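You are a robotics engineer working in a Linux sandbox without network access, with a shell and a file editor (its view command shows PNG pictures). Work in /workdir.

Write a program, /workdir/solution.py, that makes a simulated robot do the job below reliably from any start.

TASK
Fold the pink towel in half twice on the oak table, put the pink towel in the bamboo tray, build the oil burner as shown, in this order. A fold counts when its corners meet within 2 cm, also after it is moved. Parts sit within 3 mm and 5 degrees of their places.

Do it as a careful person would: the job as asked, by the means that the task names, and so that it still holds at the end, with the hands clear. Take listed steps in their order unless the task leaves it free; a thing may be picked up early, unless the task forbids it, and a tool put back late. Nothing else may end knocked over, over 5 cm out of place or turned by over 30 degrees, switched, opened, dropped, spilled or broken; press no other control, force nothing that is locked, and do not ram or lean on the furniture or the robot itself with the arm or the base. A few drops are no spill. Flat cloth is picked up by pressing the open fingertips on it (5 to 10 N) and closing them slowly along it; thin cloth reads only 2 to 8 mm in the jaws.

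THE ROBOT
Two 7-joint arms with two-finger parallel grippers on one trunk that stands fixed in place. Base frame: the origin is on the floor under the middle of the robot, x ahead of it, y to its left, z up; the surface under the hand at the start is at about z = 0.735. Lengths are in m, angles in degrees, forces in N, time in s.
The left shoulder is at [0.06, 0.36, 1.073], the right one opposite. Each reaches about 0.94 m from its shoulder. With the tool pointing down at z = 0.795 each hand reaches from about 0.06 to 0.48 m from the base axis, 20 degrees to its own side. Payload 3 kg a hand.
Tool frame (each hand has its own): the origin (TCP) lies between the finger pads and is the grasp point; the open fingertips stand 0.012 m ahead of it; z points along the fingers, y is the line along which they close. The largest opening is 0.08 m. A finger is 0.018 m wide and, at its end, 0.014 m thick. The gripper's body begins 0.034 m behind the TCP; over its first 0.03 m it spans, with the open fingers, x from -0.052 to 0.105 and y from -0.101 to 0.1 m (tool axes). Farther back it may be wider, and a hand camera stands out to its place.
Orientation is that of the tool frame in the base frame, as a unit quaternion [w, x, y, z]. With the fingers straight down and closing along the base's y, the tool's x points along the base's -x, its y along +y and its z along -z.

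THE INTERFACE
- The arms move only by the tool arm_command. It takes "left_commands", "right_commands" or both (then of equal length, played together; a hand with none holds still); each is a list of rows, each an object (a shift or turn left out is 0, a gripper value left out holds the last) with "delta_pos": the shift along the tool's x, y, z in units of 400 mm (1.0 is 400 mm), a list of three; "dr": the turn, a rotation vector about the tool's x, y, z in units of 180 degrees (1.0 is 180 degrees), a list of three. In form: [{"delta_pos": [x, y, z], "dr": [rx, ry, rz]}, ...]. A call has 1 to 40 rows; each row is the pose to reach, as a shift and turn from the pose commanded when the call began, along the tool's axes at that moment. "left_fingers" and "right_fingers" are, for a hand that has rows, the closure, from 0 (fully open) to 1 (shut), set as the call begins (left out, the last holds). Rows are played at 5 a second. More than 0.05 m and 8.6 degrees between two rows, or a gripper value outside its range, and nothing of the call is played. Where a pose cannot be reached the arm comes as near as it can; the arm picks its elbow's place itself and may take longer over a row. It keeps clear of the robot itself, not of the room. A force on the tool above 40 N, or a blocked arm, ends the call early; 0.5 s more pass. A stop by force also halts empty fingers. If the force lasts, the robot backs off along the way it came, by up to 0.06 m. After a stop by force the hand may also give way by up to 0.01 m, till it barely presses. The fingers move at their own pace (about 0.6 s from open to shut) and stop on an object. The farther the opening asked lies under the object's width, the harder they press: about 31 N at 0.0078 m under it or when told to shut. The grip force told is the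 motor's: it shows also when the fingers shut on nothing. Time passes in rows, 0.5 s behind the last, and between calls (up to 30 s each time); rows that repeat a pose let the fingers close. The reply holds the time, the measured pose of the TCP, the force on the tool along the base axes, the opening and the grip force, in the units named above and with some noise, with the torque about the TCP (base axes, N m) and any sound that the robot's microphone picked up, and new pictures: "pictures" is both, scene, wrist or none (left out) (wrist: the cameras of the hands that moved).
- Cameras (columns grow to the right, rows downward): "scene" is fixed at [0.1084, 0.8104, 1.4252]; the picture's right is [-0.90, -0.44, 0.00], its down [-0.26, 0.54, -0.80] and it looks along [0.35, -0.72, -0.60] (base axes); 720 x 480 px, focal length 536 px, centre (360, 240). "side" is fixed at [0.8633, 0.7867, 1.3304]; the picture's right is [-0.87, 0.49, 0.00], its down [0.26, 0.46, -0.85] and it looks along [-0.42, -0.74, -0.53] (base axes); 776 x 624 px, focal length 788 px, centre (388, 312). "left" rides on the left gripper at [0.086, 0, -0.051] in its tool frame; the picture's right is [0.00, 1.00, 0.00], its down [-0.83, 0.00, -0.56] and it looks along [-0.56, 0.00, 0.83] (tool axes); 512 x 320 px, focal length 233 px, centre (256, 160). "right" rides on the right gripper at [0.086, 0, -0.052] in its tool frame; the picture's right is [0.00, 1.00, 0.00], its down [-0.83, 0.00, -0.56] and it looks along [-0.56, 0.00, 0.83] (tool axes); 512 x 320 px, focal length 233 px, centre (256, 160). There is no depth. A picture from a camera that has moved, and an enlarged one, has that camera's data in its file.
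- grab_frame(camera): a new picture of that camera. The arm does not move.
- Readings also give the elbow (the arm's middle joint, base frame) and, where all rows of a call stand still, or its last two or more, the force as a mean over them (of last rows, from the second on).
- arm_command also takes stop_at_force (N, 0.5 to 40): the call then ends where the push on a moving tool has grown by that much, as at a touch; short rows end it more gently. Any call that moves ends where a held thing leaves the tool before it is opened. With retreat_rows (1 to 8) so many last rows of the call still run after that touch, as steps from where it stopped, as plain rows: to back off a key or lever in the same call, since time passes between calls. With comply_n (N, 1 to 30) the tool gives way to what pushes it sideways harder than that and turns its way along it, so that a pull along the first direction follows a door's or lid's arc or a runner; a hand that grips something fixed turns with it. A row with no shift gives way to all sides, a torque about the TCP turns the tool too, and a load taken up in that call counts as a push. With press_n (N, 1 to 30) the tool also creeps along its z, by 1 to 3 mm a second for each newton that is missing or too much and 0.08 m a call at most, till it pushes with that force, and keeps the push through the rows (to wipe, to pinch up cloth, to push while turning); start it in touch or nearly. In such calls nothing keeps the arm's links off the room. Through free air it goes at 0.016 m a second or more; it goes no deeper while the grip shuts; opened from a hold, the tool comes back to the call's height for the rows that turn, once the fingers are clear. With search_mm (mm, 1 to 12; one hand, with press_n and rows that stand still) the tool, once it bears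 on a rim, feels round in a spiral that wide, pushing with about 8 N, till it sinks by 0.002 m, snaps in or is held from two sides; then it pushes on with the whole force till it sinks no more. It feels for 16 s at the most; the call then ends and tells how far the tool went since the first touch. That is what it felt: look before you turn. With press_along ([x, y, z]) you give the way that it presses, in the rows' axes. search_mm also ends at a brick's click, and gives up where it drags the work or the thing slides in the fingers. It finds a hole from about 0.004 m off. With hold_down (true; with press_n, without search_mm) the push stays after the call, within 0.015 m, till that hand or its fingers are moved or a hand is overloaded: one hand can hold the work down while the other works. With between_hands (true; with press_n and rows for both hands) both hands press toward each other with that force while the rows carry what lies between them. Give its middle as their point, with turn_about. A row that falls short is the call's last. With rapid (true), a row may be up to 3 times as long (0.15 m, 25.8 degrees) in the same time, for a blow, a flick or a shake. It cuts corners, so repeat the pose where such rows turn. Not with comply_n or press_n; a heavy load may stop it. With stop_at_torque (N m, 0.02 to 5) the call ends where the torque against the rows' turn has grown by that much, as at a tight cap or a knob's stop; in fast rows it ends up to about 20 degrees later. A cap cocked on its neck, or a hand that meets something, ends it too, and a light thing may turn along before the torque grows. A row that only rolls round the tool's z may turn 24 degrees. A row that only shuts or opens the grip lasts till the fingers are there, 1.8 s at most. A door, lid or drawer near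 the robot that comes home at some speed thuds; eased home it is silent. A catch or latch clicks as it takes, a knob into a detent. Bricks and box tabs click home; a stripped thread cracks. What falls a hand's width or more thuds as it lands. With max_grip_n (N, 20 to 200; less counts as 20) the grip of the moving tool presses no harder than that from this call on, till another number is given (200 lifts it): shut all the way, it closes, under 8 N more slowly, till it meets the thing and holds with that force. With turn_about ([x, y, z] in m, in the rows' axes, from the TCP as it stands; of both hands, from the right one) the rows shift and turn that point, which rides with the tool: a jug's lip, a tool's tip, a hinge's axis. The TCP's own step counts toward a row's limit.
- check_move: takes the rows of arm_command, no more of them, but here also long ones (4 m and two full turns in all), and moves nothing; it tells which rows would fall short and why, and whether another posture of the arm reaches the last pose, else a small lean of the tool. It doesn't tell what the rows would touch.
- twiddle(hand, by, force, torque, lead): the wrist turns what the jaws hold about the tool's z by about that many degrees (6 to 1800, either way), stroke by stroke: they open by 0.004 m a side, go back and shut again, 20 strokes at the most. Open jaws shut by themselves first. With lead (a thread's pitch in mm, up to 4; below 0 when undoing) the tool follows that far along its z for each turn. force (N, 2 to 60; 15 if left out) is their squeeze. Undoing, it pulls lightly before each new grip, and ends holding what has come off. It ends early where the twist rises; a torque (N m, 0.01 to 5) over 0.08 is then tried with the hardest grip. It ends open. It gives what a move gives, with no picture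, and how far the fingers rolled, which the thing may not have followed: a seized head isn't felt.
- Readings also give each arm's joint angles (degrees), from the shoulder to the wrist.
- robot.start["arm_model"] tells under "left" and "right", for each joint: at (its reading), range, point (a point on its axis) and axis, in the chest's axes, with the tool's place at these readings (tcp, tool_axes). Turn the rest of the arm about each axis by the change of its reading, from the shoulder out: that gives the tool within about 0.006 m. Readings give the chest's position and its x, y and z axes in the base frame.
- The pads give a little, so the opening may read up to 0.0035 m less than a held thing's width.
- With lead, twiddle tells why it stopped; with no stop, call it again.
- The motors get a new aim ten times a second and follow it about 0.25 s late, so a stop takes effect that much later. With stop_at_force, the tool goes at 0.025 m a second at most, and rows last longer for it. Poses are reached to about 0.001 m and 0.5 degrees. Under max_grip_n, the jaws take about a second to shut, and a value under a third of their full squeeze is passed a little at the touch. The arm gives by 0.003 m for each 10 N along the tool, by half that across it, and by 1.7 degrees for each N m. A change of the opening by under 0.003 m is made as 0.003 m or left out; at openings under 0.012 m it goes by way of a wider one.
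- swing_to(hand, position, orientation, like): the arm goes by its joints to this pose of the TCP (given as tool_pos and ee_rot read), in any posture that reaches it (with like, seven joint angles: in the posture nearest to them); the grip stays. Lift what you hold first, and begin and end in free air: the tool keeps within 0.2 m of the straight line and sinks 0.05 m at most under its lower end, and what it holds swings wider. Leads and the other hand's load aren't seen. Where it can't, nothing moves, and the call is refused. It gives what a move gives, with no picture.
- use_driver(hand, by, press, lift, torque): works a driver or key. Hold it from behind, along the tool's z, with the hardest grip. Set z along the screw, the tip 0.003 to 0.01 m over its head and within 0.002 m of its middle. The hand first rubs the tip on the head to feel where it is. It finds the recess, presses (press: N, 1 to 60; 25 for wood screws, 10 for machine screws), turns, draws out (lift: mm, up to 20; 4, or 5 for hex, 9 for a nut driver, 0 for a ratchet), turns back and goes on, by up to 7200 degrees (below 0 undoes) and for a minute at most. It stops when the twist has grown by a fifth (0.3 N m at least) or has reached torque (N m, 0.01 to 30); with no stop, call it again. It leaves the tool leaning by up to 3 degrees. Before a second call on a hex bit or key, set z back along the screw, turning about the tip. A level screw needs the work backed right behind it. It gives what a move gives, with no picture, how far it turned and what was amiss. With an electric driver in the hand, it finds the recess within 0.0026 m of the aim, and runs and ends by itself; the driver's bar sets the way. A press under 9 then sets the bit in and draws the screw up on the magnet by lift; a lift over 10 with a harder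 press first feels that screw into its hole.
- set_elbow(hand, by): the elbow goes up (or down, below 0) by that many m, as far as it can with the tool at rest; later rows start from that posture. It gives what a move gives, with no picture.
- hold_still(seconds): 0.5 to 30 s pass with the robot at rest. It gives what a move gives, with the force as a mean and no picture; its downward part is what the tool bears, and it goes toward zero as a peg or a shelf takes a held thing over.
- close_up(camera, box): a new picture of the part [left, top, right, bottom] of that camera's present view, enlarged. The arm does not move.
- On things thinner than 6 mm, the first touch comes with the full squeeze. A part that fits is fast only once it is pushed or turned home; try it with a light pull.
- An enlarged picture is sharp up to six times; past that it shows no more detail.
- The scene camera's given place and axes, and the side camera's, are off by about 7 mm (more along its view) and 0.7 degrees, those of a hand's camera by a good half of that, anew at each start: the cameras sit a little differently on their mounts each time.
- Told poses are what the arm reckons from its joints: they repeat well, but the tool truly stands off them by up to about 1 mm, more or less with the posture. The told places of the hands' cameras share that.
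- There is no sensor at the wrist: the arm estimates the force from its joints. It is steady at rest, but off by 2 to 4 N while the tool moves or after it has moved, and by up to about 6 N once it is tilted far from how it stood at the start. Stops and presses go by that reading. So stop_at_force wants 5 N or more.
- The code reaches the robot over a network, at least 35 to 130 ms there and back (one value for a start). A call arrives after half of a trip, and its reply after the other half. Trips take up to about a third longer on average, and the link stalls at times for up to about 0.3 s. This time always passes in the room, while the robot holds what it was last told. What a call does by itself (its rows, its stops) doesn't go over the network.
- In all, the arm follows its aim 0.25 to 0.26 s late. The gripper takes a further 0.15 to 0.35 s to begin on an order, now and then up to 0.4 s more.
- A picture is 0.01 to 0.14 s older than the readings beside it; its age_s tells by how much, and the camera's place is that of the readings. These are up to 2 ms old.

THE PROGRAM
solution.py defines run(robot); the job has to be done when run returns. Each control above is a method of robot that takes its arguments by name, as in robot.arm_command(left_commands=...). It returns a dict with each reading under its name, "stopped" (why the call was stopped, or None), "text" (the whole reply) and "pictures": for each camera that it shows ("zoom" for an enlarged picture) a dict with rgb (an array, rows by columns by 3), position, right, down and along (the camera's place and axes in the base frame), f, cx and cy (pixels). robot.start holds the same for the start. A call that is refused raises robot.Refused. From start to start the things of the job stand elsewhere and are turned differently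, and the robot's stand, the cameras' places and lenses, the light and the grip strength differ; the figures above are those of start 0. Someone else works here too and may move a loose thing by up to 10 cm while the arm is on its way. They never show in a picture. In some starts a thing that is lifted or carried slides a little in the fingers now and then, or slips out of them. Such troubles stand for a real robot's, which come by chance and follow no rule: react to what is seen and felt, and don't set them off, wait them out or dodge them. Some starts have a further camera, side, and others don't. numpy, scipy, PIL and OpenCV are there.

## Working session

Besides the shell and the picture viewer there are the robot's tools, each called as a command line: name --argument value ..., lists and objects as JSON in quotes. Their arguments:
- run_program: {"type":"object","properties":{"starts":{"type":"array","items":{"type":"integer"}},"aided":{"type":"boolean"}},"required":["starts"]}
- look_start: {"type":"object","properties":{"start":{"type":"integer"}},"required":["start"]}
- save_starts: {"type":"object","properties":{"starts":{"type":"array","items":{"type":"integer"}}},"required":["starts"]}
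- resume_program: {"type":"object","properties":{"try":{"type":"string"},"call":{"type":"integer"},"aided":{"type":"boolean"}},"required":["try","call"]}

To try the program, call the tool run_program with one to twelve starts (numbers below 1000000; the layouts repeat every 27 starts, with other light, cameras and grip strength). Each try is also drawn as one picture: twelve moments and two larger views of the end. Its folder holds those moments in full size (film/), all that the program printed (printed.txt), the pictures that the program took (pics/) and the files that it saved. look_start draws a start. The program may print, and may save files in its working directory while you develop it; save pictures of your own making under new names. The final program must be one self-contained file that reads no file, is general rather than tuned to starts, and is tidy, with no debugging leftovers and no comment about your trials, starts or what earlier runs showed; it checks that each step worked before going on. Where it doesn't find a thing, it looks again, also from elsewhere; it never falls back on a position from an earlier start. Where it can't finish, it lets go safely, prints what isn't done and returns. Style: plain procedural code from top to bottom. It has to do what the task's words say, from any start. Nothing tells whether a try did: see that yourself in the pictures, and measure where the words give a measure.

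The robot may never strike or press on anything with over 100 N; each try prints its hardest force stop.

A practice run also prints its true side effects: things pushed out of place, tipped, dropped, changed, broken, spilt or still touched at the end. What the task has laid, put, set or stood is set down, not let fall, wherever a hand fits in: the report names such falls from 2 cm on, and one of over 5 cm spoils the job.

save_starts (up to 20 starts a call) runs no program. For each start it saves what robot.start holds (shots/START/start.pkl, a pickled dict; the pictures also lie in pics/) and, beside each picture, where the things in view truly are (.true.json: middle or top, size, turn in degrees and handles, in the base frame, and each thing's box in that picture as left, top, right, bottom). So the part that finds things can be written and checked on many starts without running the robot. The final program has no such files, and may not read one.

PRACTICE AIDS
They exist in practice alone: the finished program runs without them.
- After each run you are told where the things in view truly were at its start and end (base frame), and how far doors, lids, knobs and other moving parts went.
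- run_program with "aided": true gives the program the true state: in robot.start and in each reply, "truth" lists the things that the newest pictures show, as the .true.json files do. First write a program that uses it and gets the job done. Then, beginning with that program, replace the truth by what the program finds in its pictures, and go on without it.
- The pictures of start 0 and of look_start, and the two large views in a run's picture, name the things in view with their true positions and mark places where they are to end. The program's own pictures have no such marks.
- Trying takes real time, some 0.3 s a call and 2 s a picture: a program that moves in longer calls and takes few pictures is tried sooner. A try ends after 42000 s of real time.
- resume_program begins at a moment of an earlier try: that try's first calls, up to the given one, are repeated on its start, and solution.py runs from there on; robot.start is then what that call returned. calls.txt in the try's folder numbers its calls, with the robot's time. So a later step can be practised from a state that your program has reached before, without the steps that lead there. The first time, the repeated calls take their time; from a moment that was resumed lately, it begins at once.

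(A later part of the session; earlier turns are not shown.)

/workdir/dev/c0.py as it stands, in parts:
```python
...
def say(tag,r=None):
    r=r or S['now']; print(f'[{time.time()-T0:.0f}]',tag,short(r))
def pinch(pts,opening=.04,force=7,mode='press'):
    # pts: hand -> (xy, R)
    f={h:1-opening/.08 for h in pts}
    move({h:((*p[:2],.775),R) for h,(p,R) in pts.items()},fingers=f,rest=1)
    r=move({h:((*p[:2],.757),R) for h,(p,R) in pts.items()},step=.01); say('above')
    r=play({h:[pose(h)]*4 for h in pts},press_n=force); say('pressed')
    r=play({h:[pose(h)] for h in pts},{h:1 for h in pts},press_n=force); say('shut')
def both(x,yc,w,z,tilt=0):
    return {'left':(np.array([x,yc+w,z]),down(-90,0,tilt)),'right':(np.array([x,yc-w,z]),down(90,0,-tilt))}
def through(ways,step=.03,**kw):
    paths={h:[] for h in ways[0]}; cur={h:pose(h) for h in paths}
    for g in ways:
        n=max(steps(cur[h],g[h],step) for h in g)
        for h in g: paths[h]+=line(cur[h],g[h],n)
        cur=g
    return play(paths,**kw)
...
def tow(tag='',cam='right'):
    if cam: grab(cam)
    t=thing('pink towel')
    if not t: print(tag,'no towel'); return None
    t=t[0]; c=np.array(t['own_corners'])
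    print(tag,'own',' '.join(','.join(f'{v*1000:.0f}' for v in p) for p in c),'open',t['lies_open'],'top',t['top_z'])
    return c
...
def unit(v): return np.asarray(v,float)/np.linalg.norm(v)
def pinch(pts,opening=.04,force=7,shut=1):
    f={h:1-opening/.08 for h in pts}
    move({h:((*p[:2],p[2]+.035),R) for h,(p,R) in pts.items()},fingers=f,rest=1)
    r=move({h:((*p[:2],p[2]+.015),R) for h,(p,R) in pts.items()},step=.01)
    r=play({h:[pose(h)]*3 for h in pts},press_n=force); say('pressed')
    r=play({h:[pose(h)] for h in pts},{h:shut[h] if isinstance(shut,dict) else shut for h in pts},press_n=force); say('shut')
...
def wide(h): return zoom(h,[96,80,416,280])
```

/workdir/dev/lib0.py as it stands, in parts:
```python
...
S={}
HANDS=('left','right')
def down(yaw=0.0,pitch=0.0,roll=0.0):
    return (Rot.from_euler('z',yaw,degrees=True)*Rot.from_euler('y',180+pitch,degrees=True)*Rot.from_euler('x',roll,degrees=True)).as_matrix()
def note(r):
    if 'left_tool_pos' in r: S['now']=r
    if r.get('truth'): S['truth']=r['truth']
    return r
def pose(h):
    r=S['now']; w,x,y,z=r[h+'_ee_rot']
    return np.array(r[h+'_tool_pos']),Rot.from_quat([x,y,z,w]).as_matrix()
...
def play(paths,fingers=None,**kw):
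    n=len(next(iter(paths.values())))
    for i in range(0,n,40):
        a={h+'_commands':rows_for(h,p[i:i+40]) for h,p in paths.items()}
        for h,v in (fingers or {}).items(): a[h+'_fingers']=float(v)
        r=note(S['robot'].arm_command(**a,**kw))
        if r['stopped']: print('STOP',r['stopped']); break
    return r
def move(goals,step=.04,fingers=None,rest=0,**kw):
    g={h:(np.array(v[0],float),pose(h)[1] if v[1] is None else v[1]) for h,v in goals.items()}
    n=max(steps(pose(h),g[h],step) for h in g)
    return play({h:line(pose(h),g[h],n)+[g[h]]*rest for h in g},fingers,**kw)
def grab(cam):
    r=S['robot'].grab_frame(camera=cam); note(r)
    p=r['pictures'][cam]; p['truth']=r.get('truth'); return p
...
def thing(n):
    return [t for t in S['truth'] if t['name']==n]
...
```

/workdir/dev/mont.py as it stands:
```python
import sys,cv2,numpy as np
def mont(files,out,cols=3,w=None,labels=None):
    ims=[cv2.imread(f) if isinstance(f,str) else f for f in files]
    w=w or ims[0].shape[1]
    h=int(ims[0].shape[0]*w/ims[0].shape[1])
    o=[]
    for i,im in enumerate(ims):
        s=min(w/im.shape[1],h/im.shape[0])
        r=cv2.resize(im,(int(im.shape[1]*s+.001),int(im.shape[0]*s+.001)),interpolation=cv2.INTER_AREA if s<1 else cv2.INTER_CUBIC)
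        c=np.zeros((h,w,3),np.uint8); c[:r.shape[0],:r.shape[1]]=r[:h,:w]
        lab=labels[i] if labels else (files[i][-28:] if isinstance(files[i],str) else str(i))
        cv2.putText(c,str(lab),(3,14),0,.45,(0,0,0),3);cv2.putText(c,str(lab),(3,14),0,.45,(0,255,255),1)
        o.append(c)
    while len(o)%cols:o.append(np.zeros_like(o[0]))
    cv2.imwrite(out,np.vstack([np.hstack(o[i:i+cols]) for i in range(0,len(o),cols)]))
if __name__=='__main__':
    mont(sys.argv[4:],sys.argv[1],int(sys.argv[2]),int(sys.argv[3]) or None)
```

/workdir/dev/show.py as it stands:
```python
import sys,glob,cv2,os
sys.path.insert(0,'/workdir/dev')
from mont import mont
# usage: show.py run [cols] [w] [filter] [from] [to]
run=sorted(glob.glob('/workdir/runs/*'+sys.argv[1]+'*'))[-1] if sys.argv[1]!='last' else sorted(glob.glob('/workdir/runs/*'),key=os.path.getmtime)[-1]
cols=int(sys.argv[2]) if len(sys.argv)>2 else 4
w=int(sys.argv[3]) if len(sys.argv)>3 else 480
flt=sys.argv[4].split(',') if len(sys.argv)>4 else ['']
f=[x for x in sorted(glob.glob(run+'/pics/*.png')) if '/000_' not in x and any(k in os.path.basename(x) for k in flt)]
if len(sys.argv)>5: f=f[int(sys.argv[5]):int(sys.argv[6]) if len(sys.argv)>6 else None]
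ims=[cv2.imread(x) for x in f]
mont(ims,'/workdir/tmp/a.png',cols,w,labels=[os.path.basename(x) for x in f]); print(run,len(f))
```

```bash
cd /workdir; python3 dev/show.py last 4 480 zoom,right 2
```

```text
/workdir/runs/008_start19 12
```

View /workdir/tmp/a.png

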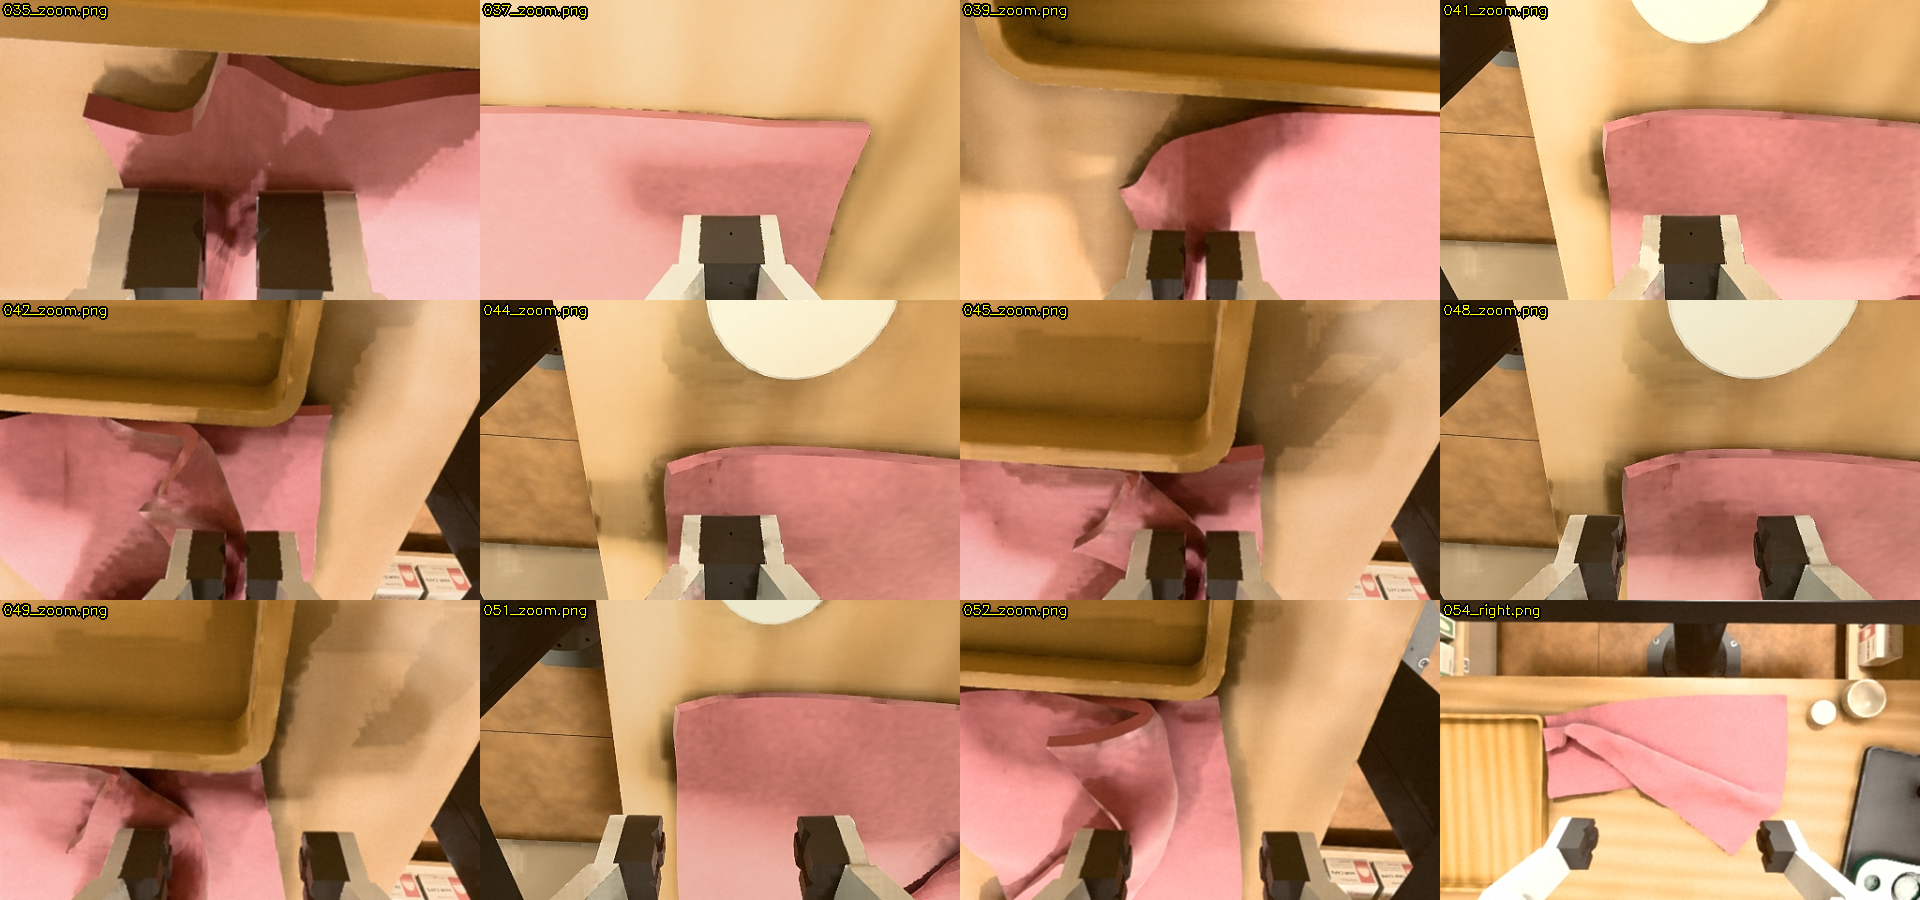

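```bash
cd /workdir; cat >> dev/c0.py <<'E'
def lean(R,d,deg):
    # top of the hand leans toward horizontal direction d
    ax=np.cross([0,0,1.],unit([d[0],d[1],0]))
    return Rot.from_rotvec(ax*np.radians(deg)).as_matrix()@R
E
cat > dev/e7.py <<'E'
def run(robot):
    S['robot']=robot; note(robot.start)
    c=tow('start',None)
    e=unit(c[0]-c[1]); n=np.array([e[1],-e[0],0]); a=np.degrees(np.arctan2(n[1],n[0]))
    RL,RR=lean(down(a-90),n,5),lean(down(a+90),n,8)
    off=.015
    L=c[0]-.02*e-off*n; R=c[1]+.02*e-off*n
    move({'left':((*L[:2],.83),RL),'right':((*R[:2],.83),RR)})
    pts={'left':(L,RL),'right':(R,RR)}
    move({h:((*p[:2],p[2]+.035),R) for h,(p,R) in pts.items()},fingers={h:.5 for h in pts},rest=1)
    r=move({h:((*p[:2],p[2]+.015),R) for h,(p,R) in pts.items()},step=.01)
    r=play({h:[pose(h)]*4 for h in pts},press_n=7); say('pressed')
    wide('left');wide('right')
    for v in (.62,.74,.86,1):
        r=play({h:[pose(h)] for h in pts},{h:v for h in pts},press_n=7); say('shut'); print(r['t'])
        wide('left');wide('right');tow('',None)
    RL,RR=down(a-90),down(a+90)
    def at(s,z): return {'left':(np.array([*(L-s*n)[:2],z]),RL),'right':(np.array([*(R-s*n)[:2],z]),RR)}
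    through([at(.005,.78),at(.05,.835),at(.125,.86)],step=.02); say('top')
    wide('left');wide('right'); c2=tow('top',None)
    through([at(.19,.825),at(.24,.785)],step=.02); say('near')
    wide('left');wide('right'); c2=tow('near',None)
    through([at(.26,.765)],step=.01); say('down')
    wide('left');wide('right'); c2=tow('down',None)
    play({h:[pose(h)] for h in HANDS},{h:.5 for h in HANDS})
    wide('left');wide('right'); c2=tow('open',None)
    through([at(.26,.80)],step=.02)
    wide('left');wide('right'); c2=tow('up',None)
    move({'left':((.4,.35,1.0),down(0)),'right':((.45,-.05,1.0),down(0,34))},fingers={'left':0,'right':0})
    c=tow('end'); 
E
cat dev/lib0.py dev/c0.py dev/e7.py > solution.py
```

```text
(no output)
```

resume_program --try "006_start19" --call 20 --aided true

```text
start 19: the program ran to its end; ended at 61 s after 35 calls; force stops 0; side effects: none; picture: runs/009_start19/film.png
truly, at the start (base frame, m): pink towel middle [0.52, -0.092, 0.754], its own corners [[0.53, -0.027, 0.738], [0.396, -0.103, 0.738], [0.601, -0.217, 0.739], [0.639, 0.007, 0.739]], 34% lying open; oak table top [0.635, -0.04, 0.735], turned -90.0 degrees; bamboo tray top [0.495, -0.385, 0.74], turned -90.0 degrees; burner base middle [0.62, 0.311, 0.746], turned -100.0 degrees; unlit tealight middle [0.347, 0.127, 0.743], turned 78.0 degrees; burner chimney middle [0.533, 0.393, 0.773], turned -100.0 degrees; oil dish middle [0.321, 0.236, 0.745], turned -32.0 degrees; geranium oil bottle middle [0.349, 0.37, 0.765], turned -32.0 degrees; geranium oil bottle middle [0.467, 0.343, 0.769], turned 41.0 degrees; oil burner leaflet middle [0.824, 0.012, 0.868], turned -88.0 degrees; burner parts tray middle [0.545, 0.335, 0.739],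 turned -100.0 degrees; bamboo tray middle [0.495, -0.385, 0.745], turned -90.0 degrees
truly, at the end (base frame, m): pink towel middle [0.376, -0.069, 0.742], its own corners [[0.277, 0.116, 0.737], [0.303, -0.258, 0.747], [0.325, -0.268, 0.738], [0.309, 0.12, 0.738]], 51% lying open; oak table top [0.635, -0.04, 0.735], turned -90.0 degrees; bamboo tray top [0.495, -0.385, 0.74], turned -90.0 degrees; burner base middle [0.62, 0.311, 0.746], turned -100.0 degrees; unlit tealight middle [0.343, 0.173, 0.743], turned 64.0 degrees; burner chimney middle [0.533, 0.393, 0.773], turned -100.0 degrees; oil dish middle [0.321, 0.236, 0.745], turned -32.0 degrees; geranium oil bottle middle [0.349, 0.37, 0.765], turned -32.0 degrees; geranium oil bottle middle [0.467, 0.343, 0.769], turned 41.0 degrees; burner parts tray middle [0.545, 0.335, 0.739], turned -100.0 degrees; oil burner leaflet middle [0.824, 0.012, 0.868], turned -88.0 degrees; bamboo tray middle [0.495, -0.385, 0.745], turned -90.0 degrees
start own 592,146,738 619,-247,739 328,-270,742 300,115,746 open 1.0 top 0.746
[17] pressed [0.578, 0.124, 0.75] Fz=6.1 gap=39.7 g=0.0 | [0.602, -0.228, 0.752] Fz=7.7 gap=39.2 g=0.1
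[28] shut [0.578, 0.124, 0.75] Fz=7.3 gap=29.7 g=0.5 | [0.602, -0.228, 0.751] Fz=4.9 gap=30.2 g=0.2
39.1
 own 589,144,738 614,-247,739 328,-270,742 303,118,745 open 0.99 top 0.746
[36] shut [0.578, 0.124, 0.75] Fz=6.3 gap=21.3 g=0.7 | [0.602, -0.228, 0.75] Fz=7.0 gap=18.9 g=1.5
40.6
 own 586,143,739 610,-248,738 328,-270,742 307,120,746 open 0.99 top 0.751
[44] shut [0.578, 0.124, 0.751] Fz=6.1 gap=11.6 g=1.6 | [0.602, -0.227, 0.75] Fz=7.7 gap=13.0 g=5.0
42.0
 own 578,145,737 605,-248,737 333,-271,742 312,122,746 open 0.96 top 0.753
[74] shut [0.578, 0.124, 0.751] Fz=7.3 gap=4.6 g=23.5 | [0.602, -0.227, 0.75] Fz=6.9 gap=7.0 g=7.1
47.7
 own 576,144,737 599,-246,737 334,-271,742 316,123,746 open 0.95 top 0.753
[89] top [0.454, 0.117, 0.858] Fz=0.0 gap=4.6 g=22.6 | [0.477, -0.237, 0.856] Fz=0.6 gap=3.0 g=23.1
top own 454,138,844 479,-247,834 334,-271,742 315,123,746 open 0.57 top 0.86
[99] near [0.339, 0.109, 0.785] Fz=1.1 gap=4.6 g=23.0 | [0.363, -0.245, 0.785] Fz=0.7 gap=3.0 g=23.2
near own 338,129,772 366,-255,763 334,-271,742 315,122,746 open 0.48 top 0.787
[108] down [0.32, 0.107, 0.765] Fz=0.6 gap=4.6 g=23.0 | [0.344, -0.246, 0.766] Fz=3.6 gap=3.0 g=23.1
down own 319,128,751 347,-255,743 324,-267,738 310,122,745 open 0.45 top 0.768
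open own 305,108,782 334,-256,779 325,-267,740 310,119,744 open 0.49 top 0.782
up own 277,116,737 303,-258,747 325,-268,738 309,120,738 open 0.51 top 0.757
end own 277,116,737 303,-258,747 325,-268,738 309,120,738 open 0.51 top 0.757
```

```bash
cd /workdir; python3 dev/show.py last 6 320 zoom,right 1
```

```text
/workdir/runs/009_start19 20
```

View /workdir/tmp/a.png

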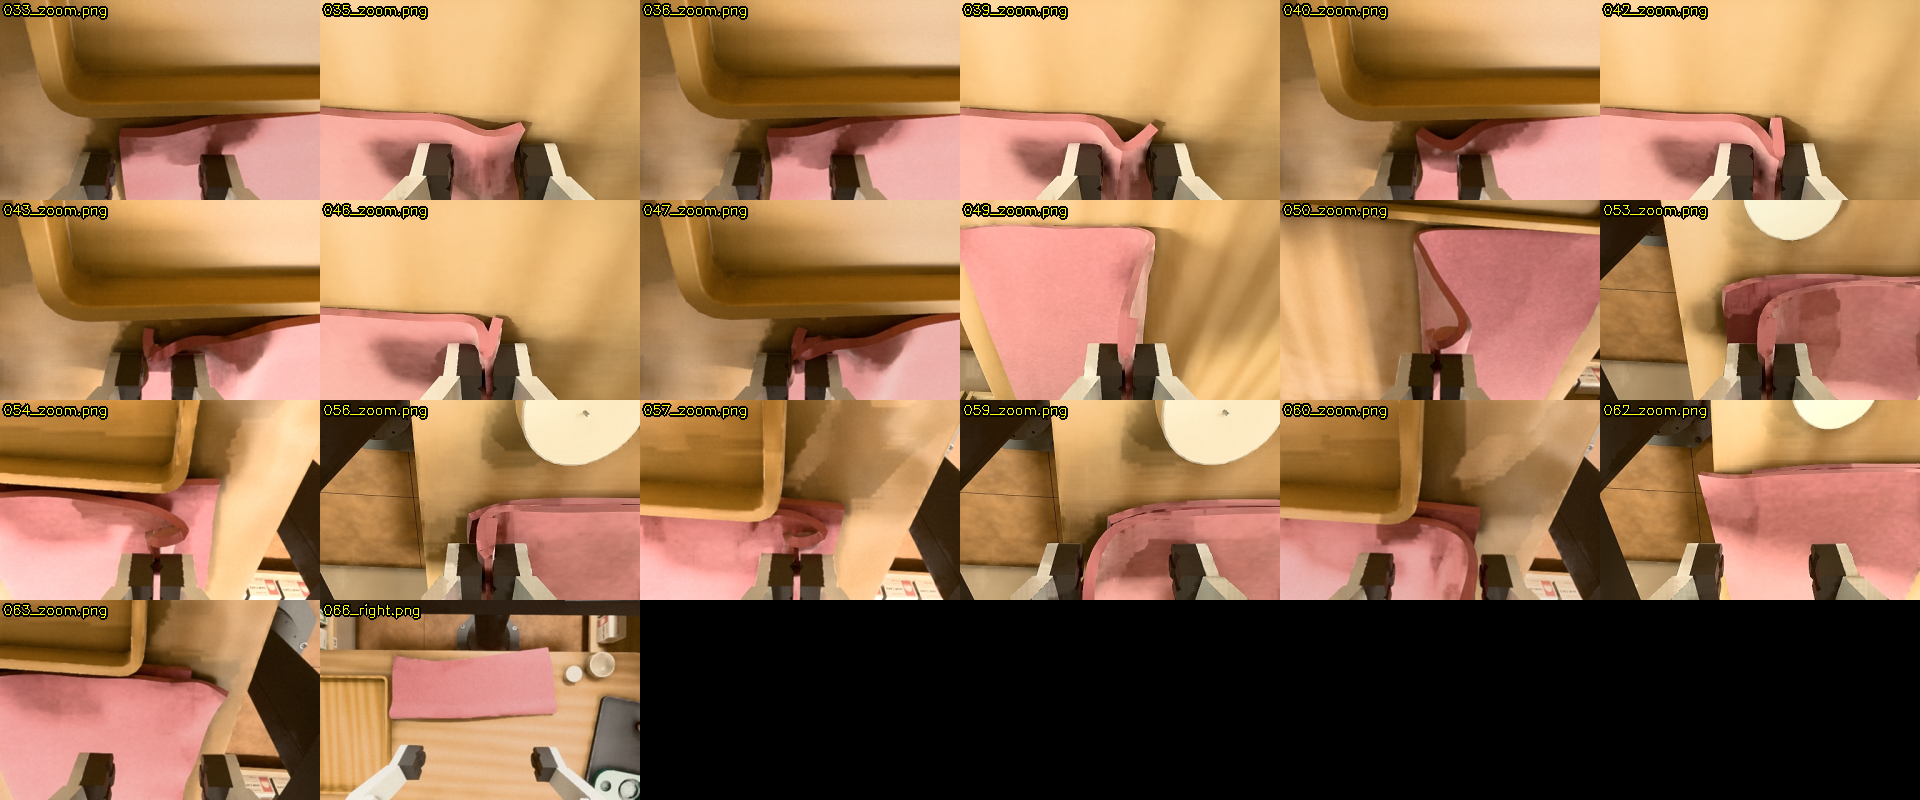

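```bash
cd /workdir; cat >> dev/c0.py <<'E'
def short(r):
    return ' | '.join(f"{','.join(f'{v*1000:.0f}' for v in r[h+'_tool_pos'])} gap={r[h+'_finger_gap']*1000:.1f} g={r[h+'_grip_force']}" for h in HANDS if r[h+'_finger_gap']<.079)
def yaw_for(h,n,pref):
    a=np.degrees(np.arctan2(n[1],n[0]))+90
    return pref+(a-pref+90)%180-90
def edge_pinch(spec,opening=.04,roll=5,out=.005,shuts=(.3,.6,1),z=.74):
    # spec: hand -> (edge point, outward normal, preferred yaw)
    g={}
    for h,(p,n,pref) in spec.items():
        q=np.array(p,float)-(opening/2-out)*n; q[2]=z
        g[h]=(q,lean(down(yaw_for(h,n,pref)),n,roll))
    f0=1-opening/.08
    through([{h:(p+R[:,2]*-d,R) for h,(p,R) in g.items()} for d in (.10,.04)],step=.04,fingers={h:f0 for h in g})
    move({h:(p-R[:,2]*.016,R) for h,(p,R) in g.items()},step=.012)
    play({h:[pose(h)]*3 for h in g},press_n=7)
    for h in g: wide(h)
    for s in shuts: play({h:[pose(h)] for h in g},{h:f0+(1-f0)*s for h in g},press_n=7)
    say('pinched')
    for h in g: wide(h)
    return {h:pose(h)[0] for h in g}
def top(x,y):
    move({'left':((.4,.4,1.0),down(0)),'right':((x,y,1.0),down(0,34))},fingers={'left':0,'right':0})
def P3(p,z): return np.array([p[0],p[1],z])
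E
cat > dev/e8.py <<'E'
def run(robot):
    S['robot']=robot; note(robot.start)
    c=tow('start','scene'); bam=thing('bamboo tray')[0]; b=np.array(bam.get('top') or bam['centre']); front=b[0]-.2; yc=b[1]+.115+.045+.197
    def inn(i,d):
        a=c[(i+1)%4]-c[i]; b=c[i-1]-c[i]; v=a/np.linalg.norm(a)+b/np.linalg.norm(b); v[2]=0
        return c[i]+d*v/np.linalg.norm(v)
    L=inn(3,.02); R=inn(2,.02)
    move({'left':((.45,.2,1.0),down(-70)),'right':((.45,-.3,1.0),down(70))})
    move({'left':((*L[:2],.85),down(-70)),'right':((*R[:2],.85),down(70))})
    pinch({'left':(P3(L,.742),down(-70)),'right':(P3(R,.742),down(70))})
    x=front+.27
    through([{'left':(P3(L,.8),down(-70)),'right':(P3(R,.8),down(70))},both(x,yc,.125,1.07)],step=.035); say('up')
    r=move(both(x,yc,.21,1.07),step=.005,stop_at_force=6); say('taut')
    w=(pose('left')[0][1]-pose('right')[0][1])/2-.003
    through([both(front+.35,yc,w,1.05),both(front+.11,yc,w,.80),both(front+.055,yc,w,.765)]); say('laid')
    play({h:[pose(h)] for h in HANDS},{h:.5 for h in HANDS})
    move(both(front+.055,yc,w,.85))
    top(front+.2,yc); c=tow('flat')
    # fold 1
    e=unit(P3(c[0]-c[1],0)); n=np.array([e[1],-e[0],0])
    move({'left':((front+.2,yc+.2,.92),down(-90)),'right':((front+.2,yc-.2,.92),down(90))})
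    G=edge_pinch({'left':(c[0]-.02*e,n,-90),'right':(c[1]+.02*e,n,90)})
    c=tow('held',None)
    RR={h:down(yaw_for(h,n,p)) for h,p in(('left',-90),('right',90))}
    E={'left':c[3]-.02*e+.042*n,'right':c[2]+.02*e+.042*n}
    def at(s,z): return {h:(P3(G[h]+(E[h]-G[h])*s,z),RR[h]) for h in HANDS}
    through([at(.02,.78),at(.2,.835),at(.5,.86),at(.8,.825),at(.97,.78),at(1,.765)],step=.025)
    play({h:[pose(h)] for h in HANDS},{h:.5 for h in HANDS})
    through([at(1,.84)],step=.02)
    top(front+.15,yc); c=tow('fold1')
    # fold 2
    A=(c[0]+c[3])/2; B=(c[1]+c[2])/2; e=unit(P3(A-B,0)); n=np.array([e[1],-e[0],0])
    G=edge_pinch({'right':(B+.055*n,-e,0)},opening=.05,roll=8,z=.742)['right']
    c=tow('held',None); A=(c[0]+c[3])/2
    R0=down(yaw_for('right',e,0)); E=A+.055*n-.048*e
    def at(s,z): return {'right':(P3(G+(E-G)*s,z),R0)}
    through([at(.02,.785),at(.2,.86),at(.5,.90)],step=.025); wide('right'); grab('side')
    through([at(.8,.845),at(.97,.79),at(1,.775)],step=.025); wide('right'); tow('down',None)
    play({'right':[pose('right')]},{'right':.4})
    through([at(1,.85)],step=.02); wide('right')
    top(front+.15,yc+.1); c=tow('fold2')
    # carry
    A=c.mean(0)
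    G=edge_pinch({'right':(A+.055*n,e,0)},opening=.07,roll=11,z=.746)['right']
    tow('held',None)
    through([{'right':(P3(G-.02*e,.8),R0)},{'right':(P3(G-.12*e,.96),R0)}],step=.025); say('lifted'); wide('right'); grab('side'); tow('lifted',None)
    R1=down(-90)
    through([{'right':(P3(b+[-.09,0,0],.96),R1)},{'right':(P3(b+[-.09,0,0],.92),R1)},{'right':(P3(b+[.03,0,0],.80),R1)},{'right':(P3(b+[.06,0,0],.775),R1)}],step=.025)
    wide('right');tow('down',None)
    play({'right':[pose('right')]},{'right':.2})
    through([{'right':(P3(b+[.06,0,0],.87),R1)}],step=.02)
    top(b[0]+.04,b[1]); c=tow('end')
E
cat > dev/mk.sh <<'E'
#!/bin/bash
# prints go to a file only
( cat <<'X'
import builtins
_LOG=open('log.txt','w')
def print(*a,**k): builtins.print(*a,**k,file=_LOG,flush=True)
X
cat "$@" ) > /workdir/solution.py
E
chmod +x dev/mk.sh; dev/mk.sh dev/lib0.py dev/c0.py dev/e8.py
```

```text
(no output)
```

run_program --starts '[19,21,11,46]' --aided true

```text
start 19: the program ran to its end; ended at 100 s after 65 calls; force stops 3, the hardest at 120 N; side effects: none; picture: runs/010_start19/film.png
truly, at the start (base frame, m): pink towel middle [0.52, -0.092, 0.754], its own corners [[0.53, -0.027, 0.738], [0.396, -0.103, 0.738], [0.601, -0.217, 0.739], [0.639, 0.007, 0.739]], 34% lying open; oak table top [0.635, -0.04, 0.735], turned -90.0 degrees; bamboo tray top [0.495, -0.385, 0.74], turned -90.0 degrees; burner base middle [0.62, 0.311, 0.746], turned -100.0 degrees; unlit tealight middle [0.347, 0.127, 0.743], turned 78.0 degrees; burner chimney middle [0.533, 0.393, 0.773], turned -100.0 degrees; oil dish middle [0.321, 0.236, 0.745], turned -32.0 degrees; geranium oil bottle middle [0.349, 0.37, 0.765], turned -32.0 degrees; geranium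 oil bottle middle [0.467, 0.343, 0.769], turned 41.0 degrees; oil burner leaflet middle [0.824, 0.012, 0.868], turned -88.0 degrees; burner parts tray middle [0.545, 0.335, 0.739], turned -100.0 degrees; bamboo tray middle [0.495, -0.385, 0.745], turned -90.0 degrees
truly, at the end (base frame, m): pink towel middle [0.415, -0.085, 0.742], its own corners [[0.4, 0.093, 0.752], [0.364, -0.262, 0.755], [0.36, -0.27, 0.739], [0.331, 0.104, 0.745]], 49% lying open; oak table top [0.635, -0.04, 0.735], turned -90.0 degrees; bamboo tray top [0.495, -0.386, 0.74], turned -90.0 degrees; burner base middle [0.62, 0.311, 0.746], turned -100.0 degrees; unlit tealight middle [0.324, 0.13, 0.743], turned 77.0 degrees; burner chimney middle [0.533, 0.393, 0.773], turned -100.0 degrees; oil dish middle [0.321, 0.236, 0.745], turned -32.0 degrees; geranium oil bottle middle [0.349, 0.37, 0.765], turned -32.0 degrees; geranium oil bottle middle [0.467, 0.343, 0.769], turned 41.0 degrees; bamboo tray middle [0.495, -0.386, 0.745], turned -90.0 degrees; burner parts tray middle [0.545, 0.335, 0.739], turned -100.0 degrees

start 21: the program ran to its end; ended at 99 s after 65 calls; force stops 3, the hardest at 82 N; side effects: none; picture: runs/010_start21/film.png
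truly, at the start (base frame, m): pink towel middle [0.523, -0.049, 0.754], its own corners [[0.513, 0.021, 0.738], [0.406, -0.089, 0.738], [0.625, -0.142, 0.74], [0.582, 0.078, 0.739]], 34% lying open; oak table top [0.635, -0.09, 0.735], turned -90.0 degrees; bamboo tray top [0.495, -0.435, 0.74], turned -90.0 degrees; burner base middle [0.563, 0.245, 0.746], turned -90.0 degrees; unlit tealight middle [0.548, 0.437, 0.743], turned -107.0 degrees; burner chimney middle [0.463, 0.31, 0.773], turned -90.0 degrees; oil dish middle [0.424, 0.449, 0.745], turned 74.0 degrees; geranium oil bottle middle [0.332, 0.094, 0.765], turned 130.0 degrees; geranium oil bottle middle [0.674, 0.238, 0.765], turned -30.0 degrees; burner parts tray middle [0.485, 0.255, 0.739], turned -90.0 degrees; oil burner leaflet middle [0.813, -0.058, 0.868], turned -75.0 degrees; bamboo tray middle [0.495, -0.435, 0.745], turned -90.0 degrees; succulent middle [0.958, 0.45, 0.824], turned -90.0 degrees
truly, at the end (base frame, m): pink towel middle [0.446, -0.413, 0.759], its own corners [[0.37, -0.384, 0.771], [0.371, -0.416, 0.786], [0.385, -0.307, 0.758], [0.439, -0.264, 0.739]], 29% lying open; oak table top [0.635, -0.09, 0.735], turned -90.0 degrees; bamboo tray top [0.495, -0.436, 0.74], turned -90.0 degrees; burner base middle [0.563, 0.245, 0.746], turned -90.0 degrees; unlit tealight middle [0.548, 0.437, 0.743], turned -107.0 degrees; burner chimney middle [0.463, 0.31, 0.773], turned -90.0 degrees; oil dish middle [0.424, 0.449, 0.745], turned 74.0 degrees; geranium oil bottle middle [0.332, 0.094, 0.765], turned 130.0 degrees; geranium oil bottle middle [0.674, 0.238, 0.765], turned -30.0 degrees; bamboo tray middle [0.495, -0.436, 0.745], turned -90.0 degrees; burner parts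 tray middle [0.485, 0.255, 0.739], turned -90.0 degrees; till cash drawer middle [0.09, 0.685, 0.956], slid to 0.0 (shut 0.0, open 0.3)
truly, parts that move: till cash drawer slides from 0 (shut) to 300 (open) mm: 0 at the start, 0 to 0 on the way, 0 at the end

start 11: the program ran to its end; ended at 95 s after 65 calls; force stops 1, the hardest at 56 N; side effects: till key five was pressed out of turn; till key five is still touched; picture: runs/010_start11/film.png
truly, at the start (base frame, m): pink towel middle [0.479, -0.098, 0.754], its own corners [[0.451, -0.036, 0.738], [0.38, -0.173, 0.738], [0.612, -0.16, 0.74], [0.484, 0.032, 0.738]], 33% lying open; oak table top [0.635, -0.09, 0.735], turned -90.0 degrees; bamboo tray top [0.495, -0.435, 0.74], turned -90.0 degrees; burner base middle [0.583, 0.275, 0.746], turned 96.0 degrees; unlit tealight middle [0.46, 0.323, 0.747], turned -176.0 degrees; burner chimney middle [0.376, 0.414, 0.769], turned 147.0 degrees; oil dish middle [0.376, 0.013, 0.745], turned 127.0 degrees; geranium oil bottle middle [0.399, 0.293, 0.769], turned -108.0 degrees; geranium oil bottle middle [0.362, 0.085, 0.765], turned 163.0 degrees; burner parts tray middle [0.511, 0.263, 0.739], turned -91.0 degrees; oil burner leaflet middle [0.775, 0.042, 0.868], turned -90.0 degrees
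truly, at the end (base frame, m): pink towel middle [0.478, -0.402, 0.763], its own corners [[0.388, -0.415, 0.745], [0.459, -0.49, 0.768], [0.483, -0.311, 0.744], [0.475, -0.357, 0.746]], 24% lying open; oak table top [0.635, -0.09, 0.735], turned -90.0 degrees; bamboo tray top [0.494, -0.377, 0.74], turned -100.0 degrees; burner base middle [0.583, 0.275, 0.746], turned 96.0 degrees; unlit tealight middle [0.46, 0.323, 0.747], turned -176.0 degrees; burner chimney middle [0.376, 0.414, 0.769], turned 147.0 degrees; oil dish middle [0.376, 0.013, 0.745], turned 127.0 degrees; geranium oil bottle middle [0.399, 0.293, 0.769], turned -108.0 degrees; geranium oil bottle middle [0.362, 0.085, 0.765], turned 163.0 degrees; bamboo tray middle [0.494, -0.377, 0.745], turned -100.0 degrees; burner parts tray middle [0.511, 0.263, 0.739], turned -91.0 degrees; till cash key middle [0.209, 0.637, 1.074], slid to -0.0 (shut 0.0, open 0.002); rose toner bottle middle [0.585, -0.865, 0.832], turned 142.0 degrees
truly, parts that move: till cash key slides from 0 (shut) to 2 (open) mm: -0 at the start, -0 to -0 on the way, -0 at the end

start 46: the program ran to its end; ended at 96 s after 65 calls; force stops 0; side effects: none; picture: runs/010_start46/film.png
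truly, at the start (base frame, m): pink towel middle [0.52, -0.092, 0.754], its own corners [[0.53, -0.027, 0.738], [0.396, -0.103, 0.738], [0.601, -0.217, 0.739], [0.639, 0.008, 0.739]], 34% lying open; oak table top [0.635, -0.04, 0.735], turned -90.0 degrees; bamboo tray top [0.495, -0.385, 0.74], turned -90.0 degrees; burner base middle [0.62, 0.311, 0.746], turned -100.0 degrees; unlit tealight middle [0.347, 0.127, 0.743], turned 78.0 degrees; burner chimney middle [0.533, 0.393, 0.773], turned -100.0 degrees; oil dish middle [0.321, 0.236, 0.745], turned -32.0 degrees; geranium oil bottle middle [0.349, 0.37, 0.765], turned -32.0 degrees; geranium oil bottle middle [0.467, 0.344, 0.769], turned 41.0 degrees; burner parts tray middle [0.545, 0.335, 0.739], turned -100.0 degrees; oil burner leaflet middle [0.824, 0.012, 0.868], turned -88.0 degrees; bamboo tray middle [0.495, -0.385, 0.745], turned -90.0 degrees
truly, at the end (base frame, m): pink towel middle [0.475, -0.307, 0.758], its own corners [[0.444, -0.162, 0.774], [0.556, -0.384, 0.749], [0.44, -0.424, 0.743], [0.49, -0.236, 0.737]], 31% lying open; oak table top [0.635, -0.04, 0.735], turned -90.0 degrees; bamboo tray top [0.495, -0.385, 0.74], turned -90.0 degrees; burner base middle [0.62, 0.311, 0.746], turned -100.0 degrees; unlit tealight middle [0.327, 0.127, 0.743], turned 67.0 degrees; burner chimney middle [0.533, 0.393, 0.773], turned -100.0 degrees; oil dish middle [0.321, 0.236, 0.745], turned -32.0 degrees; geranium oil bottle middle [0.349, 0.37, 0.765], turned -32.0 degrees; geranium oil bottle middle [0.467, 0.344, 0.769], turned 41.0 degrees; bamboo tray middle [0.495, -0.385, 0.745], turned -90.0 degrees; burner parts tray middle [0.545, 0.335, 0.739], turned -100.0 degrees
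```

```bash
cd /workdir; for d in $(ls -d runs/* | tail -4); do echo $d; cat $(find $d -name log.txt) | grep -v STOP | tail -13; done
```

```text
runs/010_start11
[194] pinched 495,-172,752 gap=0.0 g=11.3 | 589,-390,756 gap=0.0 g=15.4
held own 489,-150,737 605,-414,743 378,-251,760 551,-209,745 open 0.34 top 0.797
fold1 own 491,-148,739 617,-407,743 378,-250,760 554,-206,745 open 0.36 top 0.796
[282] pinched 556,-319,760 gap=13.7 g=21.6
held own 497,-151,739 612,-408,743 392,-243,758 562,-213,746 open 0.34 top 0.783
down own 488,-181,738 614,-307,752 476,-152,738 577,-196,740 open 0.2 top 0.799
fold2 own 490,-166,738 608,-351,743 465,-137,738 580,-175,743 open 0.26 top 0.816
[394] pinched 586,-242,768 gap=9.6 g=23.9
held own 493,-165,738 605,-347,743 466,-138,738 577,-188,743 open 0.24 top 0.797
[411] lifted 565,-361,958 gap=8.9 g=22.9
lifted own 521,-365,775 602,-379,853 500,-284,824 493,-343,747 open 0.12 top 0.976
down own 404,-417,749 470,-482,782 483,-310,743 489,-361,746 open 0.22 top 0.806
end own 388,-415,745 459,-490,768 483,-311,744 475,-357,746 open 0.24 top 0.808
runs/010_start19
[162] pinched 591,143,751 gap=6.7 g=3.4 | 613,-204,753 gap=3.8 g=22.4
held own 588,163,744 613,-220,737 356,-257,740 343,129,766 open 0.93 top 0.766
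fold1 own 393,130,760 368,-242,760 360,-258,741 342,129,764 open 0.51 top 0.772
[216] pinched 419,-234,770 gap=0.0 g=18.2
held own 393,130,760 368,-242,760 360,-258,741 342,129,764 open 0.51 top 0.772
down own 393,130,760 368,-242,760 360,-258,741 342,129,764 open 0.51 top 0.772
fold2 own 393,130,760 368,-242,760 360,-258,741 342,129,764 open 0.51 top 0.772
[277] pinched 421,-87,758 gap=0.0 g=0.6
held own 400,94,750 365,-261,757 360,-270,739 331,105,745 open 0.49 top 0.777
[286] lifted 420,-207,957 gap=0.0 g=0.0
lifted own 400,93,752 364,-262,755 360,-270,739 331,104,745 open 0.49 top 0.776
down own 400,93,752 364,-262,755 360,-270,739 331,104,745 open 0.49 top 0.776
end own 400,93,752 364,-262,755 360,-270,739 331,104,745 open 0.49 top 0.776
runs/010_start21
[182] pinched 583,91,750 gap=4.8 g=7.7 | 623,-259,751 gap=4.2 g=33.1
held own 580,109,739 625,-279,739 363,-314,741 315,79,740 open 0.96 top 0.754
fold1 own 342,74,751 371,-309,760 361,-313,740 315,78,740 open 0.53 top 0.76
[233] pinched 418,-289,769 gap=0.0 g=25.4
held own 342,74,751 371,-309,760 361,-313,740 315,78,740 open 0.53 top 0.76
down own 342,74,751 371,-309,760 361,-313,740 315,78,740 open 0.53 top 0.76
fold2 own 342,74,751 371,-309,760 361,-313,740 315,78,740 open 0.53 top 0.76
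[289] pinched 405,-140,756 gap=5.7 g=6.5
held own 337,46,746 372,-309,760 361,-314,740 313,53,739 open 0.49 top 0.762
[304] lifted 416,-259,958 gap=5.5 g=6.2
lifted own 345,-223,758 361,-302,791 363,-318,741 442,-87,740 open 0.21 top 0.963
down own 375,-380,771 396,-395,793 385,-308,758 439,-264,739 open 0.28 top 0.795
end own 370,-384,771 371,-416,786 385,-307,758 439,-264,739 open 0.29 top 0.787
runs/010_start46
[146] pinched 595,146,750 gap=4.4 g=12.1 | 617,-204,750 gap=4.2 g=13.1
held own 594,168,739 616,-224,737 351,-249,741 352,139,766 open 0.93 top 0.766
fold1 own 415,142,755 409,-248,760 343,-247,740 352,149,748 open 0.51 top 0.761
[222] pinched 432,-229,753 gap=4.6 g=20.0
held own 415,137,754 407,-252,767 343,-252,740 353,142,750 open 0.51 top 0.769
down own 414,138,758 420,104,771 454,-76,759 353,143,750 open 0.28 top 0.793
fold2 own 415,138,755 418,114,761 454,-81,757 353,143,750 open 0.29 top 0.791
[319] pinched 465,50,762 gap=14.7 g=19.4
held own 428,132,755 429,110,757 467,-65,770 359,145,747 open 0.26 top 0.796
[334] lifted 461,-70,957 gap=13.0 g=15.5
lifted own 432,-20,873 426,-8,921 472,-122,844 475,5,757 open 0.13 top 0.963
down own 443,-164,775 555,-384,748 450,-413,743 490,-236,737 open 0.29 top 0.819
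end own 444,-162,774 556,-384,749 440,-424,743 490,-236,737 open 0.31 top 0.809
```

```bash
cd /workdir; for d in runs/010_start{19,11,21}; do echo $d; cat $(find $d -name log.txt) | cut -c1-170 | head -11; grep STOP $(find $d -name log.txt) | cut -c1-200; done; python3 dev/show.py 010_start46 6 320 zoom,right,side
```

```text
runs/010_start19
start own 530,-27,738 396,-103,738 601,-217,739 639,7,739 open 0.34 top 0.797
[21] pressed 626,-8,752 gap=40.0 g=0.1 | 592,-199,754 gap=40.2 g=0.2
[33] shut 626,-9,751 gap=4.3 g=22.8 | 593,-199,754 gap=2.7 g=22.5
[54] up 565,97,1067 gap=4.3 g=22.8 | 566,-153,1065 gap=2.7 g=23.3
STOP stopped in row 7 (right hand): the force on the tool changed by as much as was asked; the commanded pose now lies on the row's line, as far along as the tool got
[64] taut 566,121,1067 gap=4.3 g=23.2 | 566,-177,1067 gap=2.7 g=22.6
[90] laid 349,121,765 gap=4.3 g=23.2 | 349,-175,766 gap=2.7 g=23.5
flat own 604,164,738 627,-225,740 341,-251,741 335,110,776 open 0.98 top 0.776
STOP stopped in row 1 (right hand): the held thing left the tool; the commanded pose is now the measured one
[162] pinched 591,143,751 gap=6.7 g=3.4 | 613,-204,753 gap=3.8 g=22.4
held own 588,163,744 613,-220,737 356,-257,740 343,129,766 open 0.93 top 0.766
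STOP stopped in row 7 (right hand): the force on the tool changed by as much as was asked; the commanded pose now lies on the row's line, as far along as the tool got
STOP stopped in row 1 (right hand): the held thing left the tool; the commanded pose is now the measured one
STOP stopped in row 2 (right hand): the force on the tool passed its limit at 120 N (the readings are from after the stop); the commanded pose is now the measured one
STOP stopped in row 1 (right hand): the force on the tool passed its limit at 75 N (the readings are from after the stop); the commanded pose is now the measured one
STOP stopped in row 1 (right hand): the force on the tool passed its limit at 52 N (the readings are from after the stop); the commanded pose is now the measured one
runs/010_start11
start own 451,-36,738 380,-173,738 612,-160,740 484,32,738 open 0.33 top 0.796
[27] pressed 485,12,756 gap=40.0 g=0.1 | 594,-151,754 gap=40.0 g=0.1
[35] shut 485,10,756 gap=0.0 g=18.8 | 594,-150,754 gap=3.0 g=23.9
[49] up 566,47,1068 gap=0.0 g=18.7 | 564,-202,1068 gap=3.0 g=24.2
[70] taut 564,132,1070 gap=0.0 g=18.0 | 566,-289,1070 gap=3.0 g=23.5
[96] laid 350,130,764 gap=0.0 g=19.1 | 350,-286,765 gap=3.0 g=24.2
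flat own 499,-148,739 609,-404,745 372,-246,761 562,-207,744 open 0.36 top 0.796
[194] pinched 495,-172,752 gap=0.0 g=11.3 | 589,-390,756 gap=0.0 g=15.4
held own 489,-150,737 605,-414,743 378,-251,760 551,-209,745 open 0.34 top 0.797
STOP stopped in row 3 (right hand): the held thing left the tool; the commanded pose is now the measured one
STOP stopped in row 9 (right hand): the force on the tool passed its limit at 56 N (the readings are from after the stop) (hand on the other arm); the commanded pose is n
STOP stopped in row 3 (right hand): the held thing left the tool; the commanded pose is now the measured one
STOP stopped in row 9 (right hand): the force on the tool passed its limit at 56 N (the readings are from after the stop) (hand on the other arm); the commanded pose is now the measured one
STOP stopped in row 17 (left hand): the arm was blocked (forearm on something outside); the commanded pose is now the measured one
STOP stopped in row 4 (left hand): the arm was blocked (forearm on something outside); the commanded pose is now the measured one
STOP stopped in row 4 (left hand): the arm was blocked (forearm on something outside); the commanded pose is now the measured one
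runs/010_start21
start own 513,21,738 406,-89,738 625,-142,740 582,78,739 open 0.34 top 0.798
[30] pressed 575,59,754 gap=40.1 g=1.0 | 612,-127,754 gap=40.1 g=0.2
[62] shut 575,59,752 gap=3.6 g=33.6 | 612,-128,756 gap=7.8 g=14.0
[80] up 564,47,1067 gap=3.4 g=33.0 | 566,-204,1066 gap=2.5 g=33.7
STOP stopped in row 6 (right hand): the force on the tool changed by as much as was asked; the commanded pose now lies on the row's line, as far along as the tool got
[89] taut 563,63,1068 gap=3.4 g=33.2 | 564,-219,1067 gap=2.5 g=33.4
[114] laid 351,62,764 gap=3.4 g=33.3 | 352,-218,765 gap=2.5 g=33.3
flat own 595,113,738 639,-278,738 345,-308,741 306,79,743 open 0.99 top 0.745
[182] pinched 583,91,750 gap=4.8 g=7.7 | 623,-259,751 gap=4.2 g=33.1
held own 580,109,739 625,-279,739 363,-314,741 315,79,740 open 0.96 top 0.754
fold1 own 342,74,751 371,-309,760 361,-313,740 315,78,740 open 0.53 top 0.76
STOP stopped in row 6 (right hand): the force on the tool changed by as much as was asked; the commanded pose now lies on the row's line, as far along as the tool got
STOP stopped in row 2 (right hand): the force on the tool passed its limit at 82 N (the readings are from after the stop); the commanded pose is now the measured one
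STOP stopped in row 1 (right hand): the force on the tool passed its limit at 76 N (the readings are from after the stop); the commanded pose is now the measured one
STOP stopped in row 1 (right hand): the force on the tool passed its limit at 51 N (the readings are from after the stop); the commanded pose is now the measured one
/workdir/runs/010_start46 19
```

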